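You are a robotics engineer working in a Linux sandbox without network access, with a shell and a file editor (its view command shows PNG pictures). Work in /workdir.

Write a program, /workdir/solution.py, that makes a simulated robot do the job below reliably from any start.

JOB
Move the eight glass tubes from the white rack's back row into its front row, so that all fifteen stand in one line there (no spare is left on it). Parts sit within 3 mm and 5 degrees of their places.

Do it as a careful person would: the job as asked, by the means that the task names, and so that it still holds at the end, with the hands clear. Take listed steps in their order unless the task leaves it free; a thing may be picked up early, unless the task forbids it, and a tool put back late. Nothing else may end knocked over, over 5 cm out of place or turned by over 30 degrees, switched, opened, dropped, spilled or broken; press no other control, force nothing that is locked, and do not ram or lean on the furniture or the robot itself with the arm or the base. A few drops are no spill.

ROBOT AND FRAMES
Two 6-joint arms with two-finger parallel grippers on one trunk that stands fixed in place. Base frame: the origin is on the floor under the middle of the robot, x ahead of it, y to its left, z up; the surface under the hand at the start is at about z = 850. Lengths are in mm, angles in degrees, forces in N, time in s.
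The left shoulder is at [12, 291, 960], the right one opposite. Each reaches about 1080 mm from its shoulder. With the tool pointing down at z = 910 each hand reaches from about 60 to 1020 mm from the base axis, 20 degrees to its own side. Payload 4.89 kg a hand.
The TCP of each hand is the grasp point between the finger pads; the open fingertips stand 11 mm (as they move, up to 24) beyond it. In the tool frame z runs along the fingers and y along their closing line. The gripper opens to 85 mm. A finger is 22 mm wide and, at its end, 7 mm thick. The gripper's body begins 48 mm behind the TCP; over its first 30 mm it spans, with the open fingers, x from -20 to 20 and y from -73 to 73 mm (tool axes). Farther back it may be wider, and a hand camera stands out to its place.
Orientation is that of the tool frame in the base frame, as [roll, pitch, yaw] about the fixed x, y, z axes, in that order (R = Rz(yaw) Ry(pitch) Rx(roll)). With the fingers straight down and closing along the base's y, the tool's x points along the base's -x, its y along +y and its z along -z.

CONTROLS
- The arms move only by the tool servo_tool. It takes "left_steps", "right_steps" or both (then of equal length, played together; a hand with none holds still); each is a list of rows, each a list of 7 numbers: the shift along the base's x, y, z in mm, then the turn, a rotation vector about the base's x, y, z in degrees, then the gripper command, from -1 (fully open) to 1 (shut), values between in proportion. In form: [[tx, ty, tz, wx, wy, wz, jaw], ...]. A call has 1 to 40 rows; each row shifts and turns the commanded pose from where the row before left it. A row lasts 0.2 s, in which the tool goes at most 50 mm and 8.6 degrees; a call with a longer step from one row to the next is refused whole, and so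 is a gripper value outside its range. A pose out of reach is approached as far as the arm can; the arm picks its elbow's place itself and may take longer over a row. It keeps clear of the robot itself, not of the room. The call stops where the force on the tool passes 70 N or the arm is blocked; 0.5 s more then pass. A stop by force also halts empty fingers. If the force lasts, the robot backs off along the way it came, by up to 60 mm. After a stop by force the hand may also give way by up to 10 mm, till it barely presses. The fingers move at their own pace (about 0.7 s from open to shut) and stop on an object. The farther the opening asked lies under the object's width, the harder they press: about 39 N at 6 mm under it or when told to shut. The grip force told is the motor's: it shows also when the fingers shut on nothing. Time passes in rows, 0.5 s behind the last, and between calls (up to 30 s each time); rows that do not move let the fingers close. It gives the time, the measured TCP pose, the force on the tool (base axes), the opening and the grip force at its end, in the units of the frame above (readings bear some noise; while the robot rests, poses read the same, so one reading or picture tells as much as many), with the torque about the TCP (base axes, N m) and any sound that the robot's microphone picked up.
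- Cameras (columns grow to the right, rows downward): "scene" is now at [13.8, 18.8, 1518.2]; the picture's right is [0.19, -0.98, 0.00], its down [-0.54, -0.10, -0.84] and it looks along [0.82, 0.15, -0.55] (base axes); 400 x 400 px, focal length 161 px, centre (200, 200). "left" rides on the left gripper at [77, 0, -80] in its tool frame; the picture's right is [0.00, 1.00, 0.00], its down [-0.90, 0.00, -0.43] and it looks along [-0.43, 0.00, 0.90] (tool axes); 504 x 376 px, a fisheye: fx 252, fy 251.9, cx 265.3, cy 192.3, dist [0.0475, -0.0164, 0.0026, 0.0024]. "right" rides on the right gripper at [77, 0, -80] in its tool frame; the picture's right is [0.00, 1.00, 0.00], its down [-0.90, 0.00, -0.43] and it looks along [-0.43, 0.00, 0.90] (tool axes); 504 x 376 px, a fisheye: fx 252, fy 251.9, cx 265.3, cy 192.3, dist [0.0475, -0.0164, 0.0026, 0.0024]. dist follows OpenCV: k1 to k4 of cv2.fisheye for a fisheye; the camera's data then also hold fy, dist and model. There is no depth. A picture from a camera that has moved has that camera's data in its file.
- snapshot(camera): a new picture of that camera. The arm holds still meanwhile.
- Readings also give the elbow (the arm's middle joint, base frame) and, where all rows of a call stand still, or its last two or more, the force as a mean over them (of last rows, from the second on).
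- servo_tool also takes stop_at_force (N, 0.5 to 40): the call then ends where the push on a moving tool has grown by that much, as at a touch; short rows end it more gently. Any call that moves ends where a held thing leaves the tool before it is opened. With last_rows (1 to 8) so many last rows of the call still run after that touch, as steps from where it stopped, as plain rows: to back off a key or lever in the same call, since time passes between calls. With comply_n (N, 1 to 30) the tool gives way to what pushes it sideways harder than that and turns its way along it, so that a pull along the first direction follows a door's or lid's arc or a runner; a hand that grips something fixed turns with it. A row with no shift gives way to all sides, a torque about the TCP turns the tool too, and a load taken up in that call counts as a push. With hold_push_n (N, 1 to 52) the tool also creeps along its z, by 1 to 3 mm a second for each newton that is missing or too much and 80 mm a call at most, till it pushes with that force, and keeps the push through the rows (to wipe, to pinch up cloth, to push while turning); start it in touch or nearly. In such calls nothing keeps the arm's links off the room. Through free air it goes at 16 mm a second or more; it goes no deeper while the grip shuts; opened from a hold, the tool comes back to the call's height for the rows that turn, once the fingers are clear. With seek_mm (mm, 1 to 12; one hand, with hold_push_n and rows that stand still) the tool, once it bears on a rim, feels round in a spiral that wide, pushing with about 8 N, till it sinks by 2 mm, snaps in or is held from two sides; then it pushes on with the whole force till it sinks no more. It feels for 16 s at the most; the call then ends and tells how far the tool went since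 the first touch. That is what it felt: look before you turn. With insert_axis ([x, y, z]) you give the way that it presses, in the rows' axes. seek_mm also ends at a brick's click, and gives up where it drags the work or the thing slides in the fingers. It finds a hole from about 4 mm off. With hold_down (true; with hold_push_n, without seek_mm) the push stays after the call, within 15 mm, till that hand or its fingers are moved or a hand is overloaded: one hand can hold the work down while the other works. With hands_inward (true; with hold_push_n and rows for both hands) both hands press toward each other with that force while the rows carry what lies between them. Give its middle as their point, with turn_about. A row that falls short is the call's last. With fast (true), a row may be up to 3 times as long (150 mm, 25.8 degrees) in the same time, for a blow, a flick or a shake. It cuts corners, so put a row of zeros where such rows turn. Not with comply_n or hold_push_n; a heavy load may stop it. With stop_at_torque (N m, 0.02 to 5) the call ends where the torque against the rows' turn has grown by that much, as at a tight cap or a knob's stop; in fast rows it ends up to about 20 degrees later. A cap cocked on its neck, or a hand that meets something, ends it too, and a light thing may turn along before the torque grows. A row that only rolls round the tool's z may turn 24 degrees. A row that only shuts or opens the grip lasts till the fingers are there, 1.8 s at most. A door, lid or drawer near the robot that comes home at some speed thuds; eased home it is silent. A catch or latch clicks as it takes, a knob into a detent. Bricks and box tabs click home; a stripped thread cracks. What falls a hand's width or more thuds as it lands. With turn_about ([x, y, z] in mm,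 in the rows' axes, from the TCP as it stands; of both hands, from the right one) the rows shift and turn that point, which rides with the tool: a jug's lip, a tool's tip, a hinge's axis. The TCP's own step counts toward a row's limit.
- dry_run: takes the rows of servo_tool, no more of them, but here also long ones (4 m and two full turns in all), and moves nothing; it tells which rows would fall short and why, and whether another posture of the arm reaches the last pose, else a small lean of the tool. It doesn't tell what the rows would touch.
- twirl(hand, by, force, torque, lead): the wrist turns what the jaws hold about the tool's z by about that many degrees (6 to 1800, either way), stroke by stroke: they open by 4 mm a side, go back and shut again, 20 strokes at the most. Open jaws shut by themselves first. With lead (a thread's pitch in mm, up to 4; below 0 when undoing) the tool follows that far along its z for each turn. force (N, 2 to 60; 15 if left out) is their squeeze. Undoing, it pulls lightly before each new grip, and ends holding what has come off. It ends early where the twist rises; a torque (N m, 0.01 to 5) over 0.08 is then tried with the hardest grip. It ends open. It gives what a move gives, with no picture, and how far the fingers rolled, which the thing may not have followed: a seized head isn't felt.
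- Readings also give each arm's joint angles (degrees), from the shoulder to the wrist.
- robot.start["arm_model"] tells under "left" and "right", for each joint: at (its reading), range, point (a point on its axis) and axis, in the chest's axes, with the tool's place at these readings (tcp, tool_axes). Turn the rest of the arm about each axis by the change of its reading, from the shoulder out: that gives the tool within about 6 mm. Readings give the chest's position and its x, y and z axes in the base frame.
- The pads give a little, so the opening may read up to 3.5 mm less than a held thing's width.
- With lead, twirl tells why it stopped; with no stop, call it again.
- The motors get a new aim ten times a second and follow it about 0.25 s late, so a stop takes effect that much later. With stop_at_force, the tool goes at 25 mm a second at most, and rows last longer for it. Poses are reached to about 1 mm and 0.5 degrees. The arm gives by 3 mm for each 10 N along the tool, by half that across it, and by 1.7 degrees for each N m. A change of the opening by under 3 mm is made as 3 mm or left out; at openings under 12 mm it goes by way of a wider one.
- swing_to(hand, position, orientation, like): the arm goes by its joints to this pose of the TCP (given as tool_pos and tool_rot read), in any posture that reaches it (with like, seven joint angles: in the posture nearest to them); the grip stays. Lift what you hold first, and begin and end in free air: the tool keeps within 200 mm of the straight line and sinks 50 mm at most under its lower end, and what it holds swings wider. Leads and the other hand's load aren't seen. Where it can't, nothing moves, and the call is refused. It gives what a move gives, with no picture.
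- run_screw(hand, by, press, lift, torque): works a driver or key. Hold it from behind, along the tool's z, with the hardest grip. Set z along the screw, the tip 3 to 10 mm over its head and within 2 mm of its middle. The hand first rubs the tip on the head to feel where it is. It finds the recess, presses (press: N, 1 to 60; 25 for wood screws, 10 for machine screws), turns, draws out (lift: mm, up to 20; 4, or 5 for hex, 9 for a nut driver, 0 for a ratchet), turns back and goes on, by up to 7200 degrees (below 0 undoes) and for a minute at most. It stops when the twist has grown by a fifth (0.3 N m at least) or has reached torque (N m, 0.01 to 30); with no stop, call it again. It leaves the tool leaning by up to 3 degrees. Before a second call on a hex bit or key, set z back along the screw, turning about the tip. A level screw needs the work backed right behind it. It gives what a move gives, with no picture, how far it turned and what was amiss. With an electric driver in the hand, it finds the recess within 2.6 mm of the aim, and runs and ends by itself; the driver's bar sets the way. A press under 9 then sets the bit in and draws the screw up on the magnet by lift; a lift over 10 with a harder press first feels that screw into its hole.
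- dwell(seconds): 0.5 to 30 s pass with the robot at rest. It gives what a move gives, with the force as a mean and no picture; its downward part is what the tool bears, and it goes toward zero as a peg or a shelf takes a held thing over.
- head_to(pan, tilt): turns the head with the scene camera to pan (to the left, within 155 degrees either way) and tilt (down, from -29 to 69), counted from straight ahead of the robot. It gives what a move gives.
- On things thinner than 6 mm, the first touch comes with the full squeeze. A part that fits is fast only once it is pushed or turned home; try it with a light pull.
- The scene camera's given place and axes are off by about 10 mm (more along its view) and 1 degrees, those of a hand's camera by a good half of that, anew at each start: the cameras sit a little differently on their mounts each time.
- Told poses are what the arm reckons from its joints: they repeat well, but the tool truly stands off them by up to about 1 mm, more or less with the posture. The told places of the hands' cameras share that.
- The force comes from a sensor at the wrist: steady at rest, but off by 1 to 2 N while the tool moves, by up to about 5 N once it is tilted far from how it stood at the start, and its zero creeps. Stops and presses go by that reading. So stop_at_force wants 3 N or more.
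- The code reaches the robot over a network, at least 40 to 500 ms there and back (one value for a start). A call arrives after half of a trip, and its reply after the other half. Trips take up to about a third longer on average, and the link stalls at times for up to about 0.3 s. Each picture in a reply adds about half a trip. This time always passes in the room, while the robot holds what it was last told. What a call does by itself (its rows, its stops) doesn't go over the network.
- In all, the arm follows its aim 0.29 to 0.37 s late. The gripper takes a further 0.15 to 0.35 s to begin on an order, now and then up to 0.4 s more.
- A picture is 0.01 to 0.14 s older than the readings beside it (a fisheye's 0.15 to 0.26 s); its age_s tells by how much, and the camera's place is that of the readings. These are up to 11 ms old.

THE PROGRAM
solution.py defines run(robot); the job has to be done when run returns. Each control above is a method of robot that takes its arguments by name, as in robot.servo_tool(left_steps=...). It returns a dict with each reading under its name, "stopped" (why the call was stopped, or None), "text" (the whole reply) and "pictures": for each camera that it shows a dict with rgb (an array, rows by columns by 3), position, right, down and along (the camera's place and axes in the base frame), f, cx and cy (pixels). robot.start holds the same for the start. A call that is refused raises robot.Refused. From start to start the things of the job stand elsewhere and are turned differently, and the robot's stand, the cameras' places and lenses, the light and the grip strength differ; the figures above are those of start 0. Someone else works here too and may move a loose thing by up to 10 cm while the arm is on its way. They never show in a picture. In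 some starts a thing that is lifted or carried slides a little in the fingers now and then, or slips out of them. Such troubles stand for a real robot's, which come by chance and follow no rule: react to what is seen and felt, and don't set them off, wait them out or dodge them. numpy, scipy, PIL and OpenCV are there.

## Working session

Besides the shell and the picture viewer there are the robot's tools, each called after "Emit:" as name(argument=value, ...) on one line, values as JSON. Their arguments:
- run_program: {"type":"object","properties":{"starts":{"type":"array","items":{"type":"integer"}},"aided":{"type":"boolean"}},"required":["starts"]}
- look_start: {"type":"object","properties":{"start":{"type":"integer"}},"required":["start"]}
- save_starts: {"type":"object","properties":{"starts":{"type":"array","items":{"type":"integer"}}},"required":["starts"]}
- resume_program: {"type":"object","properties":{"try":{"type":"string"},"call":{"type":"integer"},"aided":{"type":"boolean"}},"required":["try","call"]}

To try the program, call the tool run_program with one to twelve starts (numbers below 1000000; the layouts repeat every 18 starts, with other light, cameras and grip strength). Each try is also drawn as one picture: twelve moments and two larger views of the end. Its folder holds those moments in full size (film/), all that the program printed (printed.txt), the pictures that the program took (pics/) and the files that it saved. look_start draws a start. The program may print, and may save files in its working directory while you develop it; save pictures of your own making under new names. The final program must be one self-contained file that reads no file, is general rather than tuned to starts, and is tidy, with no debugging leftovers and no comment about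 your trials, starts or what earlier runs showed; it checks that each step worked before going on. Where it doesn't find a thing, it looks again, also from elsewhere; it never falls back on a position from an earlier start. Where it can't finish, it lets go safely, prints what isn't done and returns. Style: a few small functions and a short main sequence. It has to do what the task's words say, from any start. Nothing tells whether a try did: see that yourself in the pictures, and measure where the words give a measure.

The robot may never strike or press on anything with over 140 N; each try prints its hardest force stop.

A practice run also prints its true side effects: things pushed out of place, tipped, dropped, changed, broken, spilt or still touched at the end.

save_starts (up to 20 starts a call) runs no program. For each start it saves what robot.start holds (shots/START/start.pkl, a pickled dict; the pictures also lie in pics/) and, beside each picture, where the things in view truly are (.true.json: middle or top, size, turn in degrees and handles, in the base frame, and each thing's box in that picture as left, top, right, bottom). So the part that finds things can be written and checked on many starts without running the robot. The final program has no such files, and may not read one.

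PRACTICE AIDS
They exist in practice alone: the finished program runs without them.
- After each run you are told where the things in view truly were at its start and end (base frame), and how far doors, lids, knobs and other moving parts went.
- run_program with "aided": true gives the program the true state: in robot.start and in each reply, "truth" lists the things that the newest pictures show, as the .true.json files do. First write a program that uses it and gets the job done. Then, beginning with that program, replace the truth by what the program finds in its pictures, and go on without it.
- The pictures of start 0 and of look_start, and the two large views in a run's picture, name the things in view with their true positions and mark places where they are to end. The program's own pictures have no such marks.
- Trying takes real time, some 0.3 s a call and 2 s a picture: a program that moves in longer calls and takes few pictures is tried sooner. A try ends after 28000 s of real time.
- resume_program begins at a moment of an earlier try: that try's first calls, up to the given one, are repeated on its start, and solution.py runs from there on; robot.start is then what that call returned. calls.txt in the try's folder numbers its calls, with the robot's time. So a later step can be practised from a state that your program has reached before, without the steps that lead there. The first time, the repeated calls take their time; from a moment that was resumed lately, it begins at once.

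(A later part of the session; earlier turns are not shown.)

Emit:
run_program(starts=[9015,20094,20037,20086,20033,20018,20072,20043,20050,20082,20090,20113])

```text
start 9015: the program ran to its end; ended at 297 s after 182 calls; force stops 0; side effects: none; picture: runs/029_start9015/film.png
truly, at the start (base frame, mm): glass test tube middle [847.0, 57.0, 937.0], turned -90.0 degrees; glass test tube middle [847.0, 41.0, 937.0], turned -90.0 degrees; glass test tube middle [847.0, 26.0, 937.0], turned -90.0 degrees; glass test tube middle [847.0, 11.0, 937.0], turned -90.0 degrees; glass test tube middle [847.0, -4.0, 937.0], turned -90.0 degrees; glass test tube middle [847.0, -20.0, 937.0], turned -90.0 degrees; glass test tube middle [782.0, -80.0, 937.0], turned -90.0 degrees; glass test tube middle [782.0, -95.0, 937.0], turned -90.0 degrees; glass test tube middle [782.0, -111.0, 937.0], turned -90.0 degrees; glass test tube middle [782.0, -126.0, 937.0], turned -90.0 degrees; glass test tube middle [782.0, -141.0, 937.0], turned -90.0 degrees; glass test tube middle [783.0, -156.0, 937.0], turned -90.0 degrees; glass test tube middle [802.0, 460.0, 905.0], turned -94.0 degrees; glass test tube middle [798.0, 408.0, 905.0], turned -94.0 degrees; blank tube middle [769.0, 359.0, 905.0], turned -94.0 degrees; tube stopper middle [775.0, 437.0, 957.0], turned -94.0 degrees
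truly, at the end (base frame, mm): glass test tube middle [781.0, -50.0, 937.0], turned -90.0 degrees; glass test tube middle [781.0, -35.0, 937.0], turned -90.0 degrees; glass test tube middle [781.0, -19.0, 937.0], turned -90.0 degrees; glass test tube middle [780.0, -4.0, 937.0], turned -89.0 degrees; glass test tube middle [781.0, 11.0, 937.0], turned -90.0 degrees; glass test tube middle [781.0, 26.0, 937.0], turned -90.0 degrees; glass test tube middle [781.0, 42.0, 937.0], turned -90.0 degrees; glass test tube middle [781.0, 57.0, 937.0], turned -90.0 degrees; glass test tube middle [782.0, -65.0, 937.0], turned -90.0 degrees; glass test tube middle [782.0, -80.0, 937.0], turned -90.0 degrees; glass test tube middle [782.0, -95.0, 937.0], turned -90.0 degrees; glass test tube middle [782.0, -110.0, 937.0], turned -90.0 degrees; glass test tube middle [782.0, -126.0, 937.0], turned -90.0 degrees; glass test tube middle [782.0, -141.0, 937.0], turned -90.0 degrees; glass test tube middle [782.0, -156.0, 937.0], turned -90.0 degrees; glass test tube middle [802.0, 460.0, 905.0], turned -94.0 degrees
Done: all fifteen tubes stand in the front row.

start 20094: the program ran to its end; ended at 309 s after 192 calls; force stops 0; side effects: none; picture: runs/029_start20094/film.png
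truly, at the start (base frame, mm): glass test tube middle [747.0, 107.0, 937.0], turned -90.0 degrees; glass test tube middle [747.0, 91.0, 937.0], turned -90.0 degrees; glass test tube middle [747.0, 76.0, 937.0], turned -90.0 degrees; glass test tube middle [747.0, 61.0, 937.0], turned -90.0 degrees; glass test tube middle [747.0, 46.0, 937.0], turned -90.0 degrees; glass test tube middle [747.0, 30.0, 937.0], turned -90.0 degrees; glass test tube middle [747.0, 15.0, 937.0], turned -90.0 degrees; glass test tube middle [747.0, 0.0, 937.0], turned -90.0 degrees; glass test tube middle [682.0, -15.0, 937.0], turned -90.0 degrees; glass test tube middle [682.0, -30.0, 937.0], turned -90.0 degrees; glass test tube middle [682.0, -45.0, 937.0], turned -90.0 degrees; glass test tube middle [682.0, -61.0, 937.0], turned -90.0 degrees; glass test tube middle [682.0, -76.0, 937.0], turned -90.0 degrees; glass test tube middle [682.0, -91.0, 937.0], turned -90.0 degrees; glass test tube middle [683.0, -106.0, 937.0], turned -90.0 degrees; glass test tube middle [765.0, 498.0, 905.0], turned -114.0 degrees
truly, at the end (base frame, mm): glass test tube middle [681.0, 1.0, 937.0], turned -90.0 degrees; glass test tube middle [681.0, 16.0, 937.0], turned -89.0 degrees; glass test tube middle [680.0, 31.0, 937.0], turned -89.0 degrees; glass test tube middle [680.0, 46.0, 937.0], turned -87.0 degrees; glass test tube middle [679.0, 62.0, 937.0], turned -87.0 degrees; glass test tube middle [680.0, 77.0, 937.0], turned -89.0 degrees; glass test tube middle [678.0, 91.0, 937.0], turned -89.0 degrees; glass test tube middle [679.0, 107.0, 937.0], turned -89.0 degrees; glass test tube middle [681.0, -14.0, 937.0], turned -89.0 degrees; glass test tube middle [681.0, -30.0, 937.0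], turned -89.0 degrees; glass test tube middle [681.0, -45.0, 937.0], turned -89.0 degrees; glass test tube middle [682.0, -60.0, 937.0], turned -89.0 degrees; glass test tube middle [682.0, -75.0, 937.0], turned -89.0 degrees; glass test tube middle [682.0, -90.0, 937.0], turned -90.0 degrees; glass test tube middle [682.0, -106.0, 937.0], turned -89.0 degrees; glass test tube middle [765.0, 498.0, 905.0], turned -114.0 degrees
Done: all fifteen tubes stand in the front row.

start 20037: the program ran to its end; ended at 296 s after 180 calls; force stops 0; side effects: none; picture: runs/029_start20037/film.png
truly, at the start (base frame, mm): glass test tube middle [747.0, 106.0, 937.0], turned -90.0 degrees; glass test tube middle [747.0, 91.0, 937.0], turned -90.0 degrees; glass test tube middle [747.0, 76.0, 937.0], turned -90.0 degrees; glass test tube middle [747.0, 61.0, 937.0], turned -90.0 degrees; glass test tube middle [747.0, 46.0, 937.0], turned -90.0 degrees; glass test tube middle [747.0, 30.0, 937.0], turned -90.0 degrees; glass test tube middle [747.0, 15.0, 937.0], turned -90.0 degrees; glass test tube middle [747.0, 0.0, 937.0], turned -90.0 degrees; glass test tube middle [682.0, -15.0, 937.0], turned -90.0 degrees; glass test tube middle [682.0, -31.0, 937.0], turned -90.0 degrees; glass test tube middle [682.0, -46.0, 937.0], turned -90.0 degrees; glass test tube middle [682.0, -61.0, 937.0], turned -90.0 degrees; glass test tube middle [682.0, -76.0, 937.0], turned -90.0 degrees; glass test tube middle [682.0, -92.0, 937.0], turned -90.0 degrees; glass test tube middle [682.0, -106.0, 937.0], turned -90.0 degrees; glass test tube middle [783.0, 528.0, 905.0], turned -92.0 degrees
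truly, at the end (base frame, mm): glass test tube middle [681.0, 0.0, 937.0], turned -90.0 degrees; glass test tube middle [681.0, 15.0, 937.0], turned -90.0 degrees; glass test tube middle [681.0, 30.0, 937.0], turned -90.0 degrees; glass test tube middle [681.0, 46.0, 937.0], turned -90.0 degrees; glass test tube middle [681.0, 61.0, 937.0], turned -90.0 degrees; glass test tube middle [682.0, 76.0, 937.0], turned -90.0 degrees; glass test tube middle [681.0, 91.0, 937.0], turned -90.0 degrees; glass test tube middle [681.0, 106.0, 937.0], turned -90.0 degrees; glass test tube middle [682.0, -15.0, 937.0], turned -90.0 degrees; glass test tube middle [682.0, -30.0, 937.0], turned -90.0 degrees; glass test tube middle [682.0, -46.0, 937.0], turned -90.0 degrees; glass test tube middle [682.0, -61.0, 937.0], turned -90.0 degrees; glass test tube middle [682.0, -76.0, 937.0], turned -90.0 degrees; glass test tube middle [682.0, -91.0, 937.0], turned -90.0 degrees; glass test tube middle [682.0, -106.0, 937.0], turned -90.0 degrees; glass test tube middle [783.0, 528.0, 905.0], turned -92.0 degrees
Done: all fifteen tubes stand in the front row.

start 20086: the program ran to its end; ended at 353 s after 190 calls; force stops 0; side effects: none; picture: runs/029_start20086/film.png
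truly, at the start (base frame, mm): glass test tube middle [797.0, 106.0, 937.0], turned -90.0 degrees; glass test tube middle [797.0, 91.0, 937.0], turned -90.0 degrees; glass test tube middle [797.0, 76.0, 937.0], turned -90.0 degrees; glass test tube middle [732.0, -15.0, 937.0], turned -90.0 degrees; glass test tube middle [732.0, -31.0, 937.0], turned -90.0 degrees; glass test tube middle [732.0, -46.0, 937.0], turned -90.0 degrees; glass test tube middle [732.0, -61.0, 937.0], turned -90.0 degrees; glass test tube middle [732.0, -76.0, 937.0], turned -90.0 degrees; glass test tube middle [732.0, -92.0, 937.0], turned -90.0 degrees; glass test tube middle [732.0, -106.0, 937.0], turned -90.0 degrees; glass test tube middle [783.0, 484.0, 905.0], turned -98.0 degrees; glass test tube middle [776.0, 433.0, 905.0], turned -98.0 degrees; blank tube middle [744.0, 385.0, 905.0], turned -98.0 degrees; tube stopper middle [755.0, 463.0, 957.0], turned -98.0 degrees; sample tube middle [751.0, 436.0, 905.0], turned -98.0 degrees; tube stopper middle [758.0, 489.0, 957.0], turned -98.0 degrees
truly, at the end (base frame, mm): glass test tube middle [730.0, -1.0, 937.0], turned -90.0 degrees; glass test tube middle [731.0, 15.0, 937.0], turned -89.0 degrees; glass test tube middle [731.0, 30.0, 937.0], turned -89.0 degrees; glass test tube middle [731.0, 45.0, 937.0], turned -89.0 degrees; glass test tube middle [731.0, 61.0, 937.0], turned -89.0 degrees; glass test tube middle [729.0, 76.0, 937.0], turned -90.0 degrees; glass test tube middle [730.0, 91.0, 937.0], turned -89.0 degrees; glass test tube middle [730.0, 106.0, 937.0], turned -89.0 degrees; glass test tube middle [732.0, -15.0, 937.0], turned -90.0 degrees; glass test tube middle [732.0, -30.0, 937.0], turned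 -90.0 degrees; glass test tube middle [732.0, -46.0, 937.0], turned -90.0 degrees; glass test tube middle [732.0, -61.0, 937.0], turned -90.0 degrees; glass test tube middle [732.0, -76.0, 937.0], turned -90.0 degrees; glass test tube middle [732.0, -91.0, 937.0], turned -90.0 degrees; glass test tube middle [732.0, -107.0, 937.0], turned -90.0 degrees; glass test tube middle [783.0, 484.0, 905.0], turned -98.0 degrees
Done: all fifteen tubes stand in the front row.

start 20033: the program ran to its end; ended at 295 s after 182 calls; force stops 0; side effects: none; picture: runs/029_start20033/film.png
truly, at the start (base frame, mm): glass test tube middle [747.0, 6.0, 937.0], turned -90.0 degrees; glass test tube middle [747.0, -9.0, 937.0], turned -90.0 degrees; glass test tube middle [747.0, -24.0, 937.0], turned -90.0 degrees; glass test tube middle [747.0, -39.0, 937.0], turned -90.0 degrees; glass test tube middle [747.0, -54.0, 937.0], turned -90.0 degrees; glass test tube middle [747.0, -70.0, 937.0], turned -90.0 degrees; glass test tube middle [747.0, -85.0, 937.0], turned -90.0 degrees; glass test tube middle [747.0, -100.0, 937.0], turned -90.0 degrees; glass test tube middle [682.0, -115.0, 937.0], turned -90.0 degrees; glass test tube middle [682.0, -131.0, 937.0], turned -90.0 degrees; glass test tube middle [682.0, -146.0, 937.0], turned -90.0 degrees; glass test tube middle [682.0, -161.0, 937.0], turned -90.0 degrees; glass test tube middle [682.0, -176.0, 937.0], turned -90.0 degrees; glass test tube middle [682.0, -192.0, 937.0], turned -90.0 degrees; glass test tube middle [682.0, -206.0, 937.0], turned -90.0 degrees; glass test tube middle [698.0, 320.0, 905.0], turned -82.0 degrees
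truly, at the end (base frame, mm): glass test tube middle [681.0, -100.0, 937.0], turned -90.0 degrees; glass test tube middle [681.0, -84.0, 937.0], turned -90.0 degrees; glass test tube middle [681.0, -70.0, 937.0], turned -90.0 degrees; glass test tube middle [681.0, -54.0, 937.0], turned -90.0 degrees; glass test tube middle [682.0, -39.0, 937.0], turned -90.0 degrees; glass test tube middle [680.0, -24.0, 937.0], turned -90.0 degrees; glass test tube middle [681.0, -8.0, 937.0], turned -88.0 degrees; glass test tube middle [680.0, 7.0, 937.0], turned -89.0 degrees; glass test tube middle [682.0, -115.0, 937.0], turned -90.0 degrees; glass test tube middle [682.0, -130.0, 937.0], turned -90.0 degrees; glass test tube middle [682.0, -145.0, 937.0], turned -90.0 degrees; glass test tube middle [682.0, -160.0, 937.0], turned -90.0 degrees; glass test tube middle [682.0, -176.0, 937.0], turned -90.0 degrees; glass test tube middle [682.0, -191.0, 937.0], turned -90.0 degrees; glass test tube middle [682.0, -206.0, 937.0], turned -90.0 degrees; glass test tube middle [705.0, 269.0, 905.0], turned -82.0 degrees
Done: all fifteen tubes stand in the front row.

start 20018: the program ran to its end; ended at 312 s after 180 calls; force stops 0; side effects: none; picture: runs/029_start20018/film.png
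truly, at the start (base frame, mm): glass test tube middle [847.0, 7.0, 937.0], turned -90.0 degrees; glass test tube middle [847.0, -9.0, 937.0], turned -90.0 degrees; glass test tube middle [847.0, -24.0, 937.0], turned -90.0 degrees; glass test tube middle [782.0, -115.0, 937.0], turned -90.0 degrees; glass test tube middle [782.0, -130.0, 937.0], turned -90.0 degrees; glass test tube middle [782.0, -145.0, 937.0], turned -90.0 degrees; glass test tube middle [782.0, -161.0, 937.0], turned -90.0 degrees; glass test tube middle [782.0, -176.0, 937.0], turned -90.0 degrees; glass test tube middle [782.0, -191.0, 937.0], turned -90.0 degrees; glass test tube middle [783.0, -206.0, 937.0], turned -90.0 degrees; glass test tube middle [846.0, 368.0, 905.0], turned -64.0 degrees; tube stopper middle [812.0, 382.0, 957.0], turned -64.0 degrees; tube stopper middle [800.0, 405.0, 957.0], turned -64.0 degrees; tube stopper middle [789.0, 428.0, 957.0], turned -64.0 degrees; blank tube middle [846.0, 311.0, 905.0], turned -64.0 degrees; sample tube middle [823.0, 358.0, 905.0], turned -64.0 degrees
truly, at the end (base frame, mm): glass test tube middle [780.0, -99.0, 937.0], turned -90.0 degrees; glass test tube middle [781.0, -84.0, 937.0], turned -90.0 degrees; glass test tube middle [782.0, -69.0, 937.0], turned -89.0 degrees; glass test tube middle [782.0, -55.0, 937.0], turned -89.0 degrees; glass test tube middle [780.0, -40.0, 937.0], turned -89.0 degrees; glass test tube middle [780.0, -23.0, 937.0], turned -89.0 degrees; glass test tube middle [780.0, -8.0, 937.0], turned -90.0 degrees; glass test tube middle [781.0, 7.0, 937.0], turned -90.0 degrees; glass test tube middle [782.0, -115.0, 937.0], turned -90.0 degrees; glass test tube middle [782.0, -130.0, 937.0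], turned -90.0 degrees; glass test tube middle [782.0, -145.0, 937.0], turned -90.0 degrees; glass test tube middle [782.0, -160.0, 937.0], turned -90.0 degrees; glass test tube middle [783.0, -175.0, 937.0], turned -90.0 degrees; glass test tube middle [783.0, -191.0, 937.0], turned -90.0 degrees; glass test tube middle [783.0, -206.0, 937.0], turned -90.0 degrees; glass test tube middle [823.0, 415.0, 905.0], turned -64.0 degrees
Done: all fifteen tubes stand in the front row.

start 20072: the program ran to its end; ended at 327 s after 184 calls; force stops 0; side effects: none; picture: runs/029_start20072/film.png
truly, at the start (base frame, mm): glass test tube middle [847.0, 7.0, 937.0], turned -90.0 degrees; glass test tube middle [847.0, -9.0, 937.0], turned -90.0 degrees; glass test tube middle [847.0, -24.0, 937.0], turned -90.0 degrees; glass test tube middle [847.0, -39.0, 937.0], turned -90.0 degrees; glass test tube middle [847.0, -54.0, 937.0], turned -90.0 degrees; glass test tube middle [782.0, -145.0, 937.0], turned -90.0 degrees; glass test tube middle [782.0, -161.0, 937.0], turned -90.0 degrees; glass test tube middle [782.0, -176.0, 937.0], turned -90.0 degrees; glass test tube middle [782.0, -191.0, 937.0], turned -90.0 degrees; glass test tube middle [783.0, -206.0, 937.0], turned -90.0 degrees; glass test tube middle [823.0, 415.0, 905.0], turned -64.0 degrees; glass test tube middle [846.0, 368.0, 905.0], turned -64.0 degrees; white test tube rack middle [814.0, -91.0, 908.0], turned -90.0 degrees; tube stopper middle [812.0, 382.0, 957.0], turned -64.0 degrees; tube stopper middle [800.0, 405.0, 957.0], turned -64.0 degrees; blank tube middle [846.0, 311.0, 905.0], turned -64.0 degrees
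truly, at the end (base frame, mm): glass test tube middle [780.0, -100.0, 937.0], turned -89.0 degrees; glass test tube middle [781.0, -85.0, 937.0], turned -90.0 degrees; glass test tube middle [779.0, -70.0, 937.0], turned -89.0 degrees; glass test tube middle [779.0, -54.0, 937.0], turned -89.0 degrees; glass test tube middle [780.0, -39.0, 937.0], turned -90.0 degrees; glass test tube middle [779.0, -25.0, 937.0], turned -89.0 degrees; glass test tube middle [780.0, -10.0, 937.0], turned -89.0 degrees; glass test tube middle [780.0, 6.0, 937.0], turned -89.0 degrees; glass test tube middle [781.0, -115.0, 937.0], turned -90.0 degrees; glass test tube middle [781.0, -130.0, 937.0], turned -90.0 degrees; glass test tube middle [782.0, -146.0, 937.0], turned -90.0 degrees; glass test tube middle [782.0, -161.0, 937.0], turned -90.0 degrees; glass test tube middle [782.0, -176.0, 937.0], turned -90.0 degrees; glass test tube middle [782.0, -191.0, 937.0], turned -90.0 degrees; glass test tube middle [782.0, -206.0, 937.0], turned -90.0 degrees; glass test tube middle [823.0, 415.0, 905.0], turned -64.0 degrees
Done: all fifteen tubes stand in the front row.

start 20043: the program ran to its end; ended at 364 s after 182 calls; force stops 0; side effects: none; picture: runs/029_start20043/film.png
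truly, at the start (base frame, mm): glass test tube middle [847.0, 207.0, 937.0], turned -90.0 degrees; glass test tube middle [847.0, 191.0, 937.0], turned -90.0 degrees; glass test tube middle [847.0, 176.0, 937.0], turned -90.0 degrees; glass test tube middle [847.0, 161.0, 937.0], turned -90.0 degrees; glass test tube middle [847.0, 146.0, 937.0], turned -90.0 degrees; glass test tube middle [847.0, 130.0, 937.0], turned -90.0 degrees; glass test tube middle [847.0, 115.0, 937.0], turned -90.0 degrees; glass test tube middle [847.0, 100.0, 937.0], turned -90.0 degrees; glass test tube middle [782.0, 85.0, 937.0], turned -90.0 degrees; glass test tube middle [782.0, 70.0, 937.0], turned -90.0 degrees; glass test tube middle [782.0, 55.0, 937.0], turned -90.0 degrees; glass test tube middle [782.0, 39.0, 937.0], turned -90.0 degrees; glass test tube middle [782.0, 24.0, 937.0], turned -90.0 degrees; glass test tube middle [782.0, 9.0, 937.0], turned -90.0 degrees; glass test tube middle [783.0, -6.0, 937.0], turned -90.0 degrees; glass test tube middle [877.0, 578.0, 905.0], turned -88.0 degrees
truly, at the end (base frame, mm): glass test tube middle [782.0, 100.0, 937.0], turned -90.0 degrees; glass test tube middle [781.0, 116.0, 937.0], turned -90.0 degrees; glass test tube middle [780.0, 131.0, 937.0], turned -89.0 degrees; glass test tube middle [781.0, 146.0, 937.0], turned -90.0 degrees; glass test tube middle [782.0, 161.0, 937.0], turned -89.0 degrees; glass test tube middle [781.0, 176.0, 937.0], turned -90.0 degrees; glass test tube middle [781.0, 192.0, 937.0], turned -89.0 degrees; glass test tube middle [781.0, 207.0, 937.0], turned -90.0 degrees; glass test tube middle [782.0, 85.0, 937.0], turned -90.0 degrees; glass test tube middle [782.0, 70.0,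 937.0], turned -90.0 degrees; glass test tube middle [782.0, 55.0, 937.0], turned -90.0 degrees; glass test tube middle [782.0, 40.0, 937.0], turned -90.0 degrees; glass test tube middle [782.0, 24.0, 937.0], turned -90.0 degrees; glass test tube middle [782.0, 9.0, 937.0], turned -90.0 degrees; glass test tube middle [782.0, -6.0, 937.0], turned -90.0 degrees; glass test tube middle [875.0, 630.0, 905.0], turned -88.0 degrees
Done: all fifteen tubes stand in the front row.

start 20050: the program ran to its end; ended at 314 s after 184 calls; force stops 0; side effects: none; picture: runs/029_start20050/film.png
truly, at the start (base frame, mm): glass test tube middle [797.0, 106.0, 937.0], turned -90.0 degrees; glass test tube middle [797.0, 91.0, 937.0], turned -90.0 degrees; glass test tube middle [797.0, 76.0, 937.0], turned -90.0 degrees; glass test tube middle [797.0, 61.0, 937.0], turned -90.0 degrees; glass test tube middle [797.0, 46.0, 937.0], turned -90.0 degrees; glass test tube middle [797.0, 30.0, 937.0], turned -90.0 degrees; glass test tube middle [732.0, -15.0, 937.0], turned -90.0 degrees; glass test tube middle [732.0, -31.0, 937.0], turned -90.0 degrees; glass test tube middle [732.0, -46.0, 937.0], turned -90.0 degrees; glass test tube middle [732.0, -61.0, 937.0], turned -90.0 degrees; glass test tube middle [732.0, -76.0, 937.0], turned -90.0 degrees; glass test tube middle [732.0, -92.0, 937.0], turned -90.0 degrees; glass test tube middle [732.0, -106.0, 937.0], turned -90.0 degrees; glass test tube middle [783.0, 484.0, 905.0], turned -98.0 degrees; glass test tube middle [776.0, 433.0, 905.0], turned -98.0 degrees; tube stopper middle [755.0, 463.0, 957.0], turned -98.0 degrees
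truly, at the end (base frame, mm): glass test tube middle [731.0, 1.0, 937.0], turned -89.0 degrees; glass test tube middle [730.0, 16.0, 937.0], turned -89.0 degrees; glass test tube middle [730.0, 31.0, 937.0], turned -89.0 degrees; glass test tube middle [730.0, 47.0, 937.0], turned -90.0 degrees; glass test tube middle [729.0, 62.0, 937.0], turned -89.0 degrees; glass test tube middle [729.0, 77.0, 937.0], turned -89.0 degrees; glass test tube middle [729.0, 92.0, 937.0], turned -89.0 degrees; glass test tube middle [729.0, 107.0, 937.0], turned -89.0 degrees; glass test tube middle [731.0, -14.0, 937.0], turned -90.0 degrees; glass test tube middle [731.0, -29.0, 937.0], turned -90.0 degrees; glass test tube middle [731.0, -44.0, 937.0], turned -90.0 degrees; glass test tube middle [732.0, -60.0, 937.0], turned -90.0 degrees; glass test tube middle [732.0, -75.0, 937.0], turned -90.0 degrees; glass test tube middle [732.0, -91.0, 937.0], turned -90.0 degrees; glass test tube middle [732.0, -106.0, 937.0], turned -90.0 degrees; glass test tube middle [783.0, 484.0, 905.0], turned -98.0 degrees
Done: all fifteen tubes stand in the front row.

start 20082: the program ran to its end; ended at 298 s after 184 calls; force stops 0; side effects: none; picture: runs/029_start20082/film.png
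truly, at the start (base frame, mm): glass test tube middle [747.0, 56.0, 937.0], turned -90.0 degrees; glass test tube middle [747.0, 41.0, 937.0], turned -90.0 degrees; glass test tube middle [747.0, 26.0, 937.0], turned -90.0 degrees; glass test tube middle [747.0, 11.0, 937.0], turned -90.0 degrees; glass test tube middle [682.0, -65.0, 937.0], turned -90.0 degrees; glass test tube middle [682.0, -81.0, 937.0], turned -90.0 degrees; glass test tube middle [682.0, -96.0, 937.0], turned -90.0 degrees; glass test tube middle [682.0, -111.0, 937.0], turned -90.0 degrees; glass test tube middle [682.0, -126.0, 937.0], turned -90.0 degrees; glass test tube middle [682.0, -142.0, 937.0], turned -90.0 degrees; glass test tube middle [682.0, -156.0, 937.0], turned -90.0 degrees; glass test tube middle [722.0, 413.0, 905.0], turned -62.0 degrees; glass test tube middle [746.0, 367.0, 905.0], turned -62.0 degrees; tube stopper middle [712.0, 379.0, 957.0], turned -62.0 degrees; tube stopper middle [700.0, 402.0, 957.0], turned -62.0 degrees; white test tube rack middle [714.0, -41.0, 908.0], turned -90.0 degrees
truly, at the end (base frame, mm): glass test tube middle [680.0, -50.0, 937.0], turned -90.0 degrees; glass test tube middle [680.0, -35.0, 937.0], turned -89.0 degrees; glass test tube middle [681.0, -20.0, 937.0], turned -90.0 degrees; glass test tube middle [682.0, -4.0, 937.0], turned -90.0 degrees; glass test tube middle [680.0, 11.0, 937.0], turned -90.0 degrees; glass test tube middle [681.0, 26.0, 937.0], turned -90.0 degrees; glass test tube middle [680.0, 41.0, 937.0], turned -88.0 degrees; glass test tube middle [680.0, 56.0, 937.0], turned -89.0 degrees; glass test tube middle [682.0, -65.0, 937.0], turned -90.0 degrees; glass test tube middle [682.0, -80.0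, 937.0], turned -90.0 degrees; glass test tube middle [682.0, -96.0, 937.0], turned -90.0 degrees; glass test tube middle [682.0, -111.0, 937.0], turned -90.0 degrees; glass test tube middle [682.0, -126.0, 937.0], turned -90.0 degrees; glass test tube middle [682.0, -141.0, 937.0], turned -90.0 degrees; glass test tube middle [682.0, -156.0, 937.0], turned -90.0 degrees; glass test tube middle [722.0, 413.0, 905.0], turned -62.0 degrees
Done: all fifteen tubes stand in the front row.

start 20090: the program ran to its end; ended at 306 s after 188 calls; force stops 0; side effects: none; picture: runs/029_start20090/film.png
truly, at the start (base frame, mm): glass test tube middle [847.0, 6.0, 937.0], turned -90.0 degrees; glass test tube middle [847.0, -9.0, 937.0], turned -90.0 degrees; glass test tube middle [847.0, -39.0, 937.0], turned -90.0 degrees; glass test tube middle [847.0, -54.0, 937.0], turned -90.0 degrees; glass test tube middle [847.0, -70.0, 937.0], turned -90.0 degrees; glass test tube middle [847.0, -85.0, 937.0], turned -90.0 degrees; glass test tube middle [847.0, -100.0, 937.0], turned -90.0 degrees; glass test tube middle [782.0, -115.0, 937.0], turned -90.0 degrees; glass test tube middle [782.0, -131.0, 937.0], turned -90.0 degrees; glass test tube middle [782.0, -146.0, 937.0], turned -90.0 degrees; glass test tube middle [782.0, -161.0, 937.0], turned -90.0 degrees; glass test tube middle [782.0, -176.0, 937.0], turned -90.0 degrees; glass test tube middle [782.0, -192.0, 937.0], turned -90.0 degrees; glass test tube middle [782.0, -206.0, 937.0], turned -90.0 degrees; glass test tube middle [823.0, 415.0, 905.0], turned -64.0 degrees; glass test tube middle [846.0, 368.0, 905.0], turned -64.0 degrees
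truly, at the end (base frame, mm): glass test tube middle [781.0, -100.0, 937.0], turned -90.0 degrees; glass test tube middle [780.0, -85.0, 937.0], turned -89.0 degrees; glass test tube middle [780.0, -69.0, 937.0], turned -88.0 degrees; glass test tube middle [781.0, -54.0, 937.0], turned -89.0 degrees; glass test tube middle [780.0, -39.0, 937.0], turned -89.0 degrees; glass test tube middle [779.0, -24.0, 937.0], turned -89.0 degrees; glass test tube middle [779.0, -8.0, 937.0], turned -90.0 degrees; glass test tube middle [780.0, 7.0, 937.0], turned -89.0 degrees; glass test tube middle [782.0, -115.0, 937.0], turned -90.0 degrees; glass test tube middle [782.0, -130.0, 937.0], turned -90.0 degrees; glass test tube middle [782.0, -145.0, 937.0], turned -90.0 degrees; glass test tube middle [782.0, -161.0, 937.0], turned -90.0 degrees; glass test tube middle [782.0, -176.0, 937.0], turned -90.0 degrees; glass test tube middle [782.0, -191.0, 937.0], turned -90.0 degrees; glass test tube middle [782.0, -206.0, 937.0], turned -90.0 degrees; glass test tube middle [823.0, 415.0, 905.0], turned -64.0 degrees
Looking again, since the rack is not where it was.
Done: all fifteen tubes stand in the front row.

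start 20113: the program ran to its end; ended at 316 s after 182 calls; force stops 0; side effects: none; picture: runs/029_start20113/film.png
truly, at the start (base frame, mm): glass test tube middle [797.0, 6.0, 937.0], turned -90.0 degrees; glass test tube middle [797.0, -9.0, 937.0], turned -90.0 degrees; glass test tube middle [797.0, -24.0, 937.0], turned -90.0 degrees; glass test tube middle [797.0, -39.0, 937.0], turned -90.0 degrees; glass test tube middle [797.0, -54.0, 937.0], turned -90.0 degrees; glass test tube middle [797.0, -70.0, 937.0], turned -90.0 degrees; glass test tube middle [797.0, -85.0, 937.0], turned -90.0 degrees; glass test tube middle [797.0, -100.0, 937.0], turned -90.0 degrees; glass test tube middle [732.0, -115.0, 937.0], turned -90.0 degrees; glass test tube middle [732.0, -131.0, 937.0], turned -90.0 degrees; glass test tube middle [732.0, -146.0, 937.0], turned -90.0 degrees; glass test tube middle [732.0, -161.0, 937.0], turned -90.0 degrees; glass test tube middle [732.0, -176.0, 937.0], turned -90.0 degrees; glass test tube middle [732.0, -192.0, 937.0], turned -90.0 degrees; glass test tube middle [732.0, -206.0, 937.0], turned -90.0 degrees; glass test tube middle [804.0, 362.0, 905.0], turned -82.0 degrees
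truly, at the end (base frame, mm): glass test tube middle [730.0, -100.0, 937.0], turned -90.0 degrees; glass test tube middle [730.0, -85.0, 937.0], turned -90.0 degrees; glass test tube middle [730.0, -70.0, 937.0], turned -90.0 degrees; glass test tube middle [730.0, -54.0, 937.0], turned -90.0 degrees; glass test tube middle [730.0, -39.0, 937.0], turned -90.0 degrees; glass test tube middle [730.0, -24.0, 937.0], turned -90.0 degrees; glass test tube middle [731.0, -9.0, 937.0], turned -90.0 degrees; glass test tube middle [730.0, 6.0, 937.0], turned -90.0 degrees; glass test tube middle [732.0, -115.0, 937.0], turned -90.0 degrees; glass test tube middle [732.0, -130.0, 937.0], turned -90.0 degrees; glass test tube middle [732.0, -146.0, 937.0], turned -90.0 degrees; glass test tube middle [732.0, -161.0, 937.0], turned -90.0 degrees; glass test tube middle [732.0, -176.0, 937.0], turned -90.0 degrees; glass test tube middle [732.0, -191.0, 937.0], turned -90.0 degrees; glass test tube middle [732.0, -206.0, 937.0], turned -90.0 degrees; glass test tube middle [811.0, 311.0, 905.0], turned -82.0 degrees
Done: all fifteen tubes stand in the front row.
```

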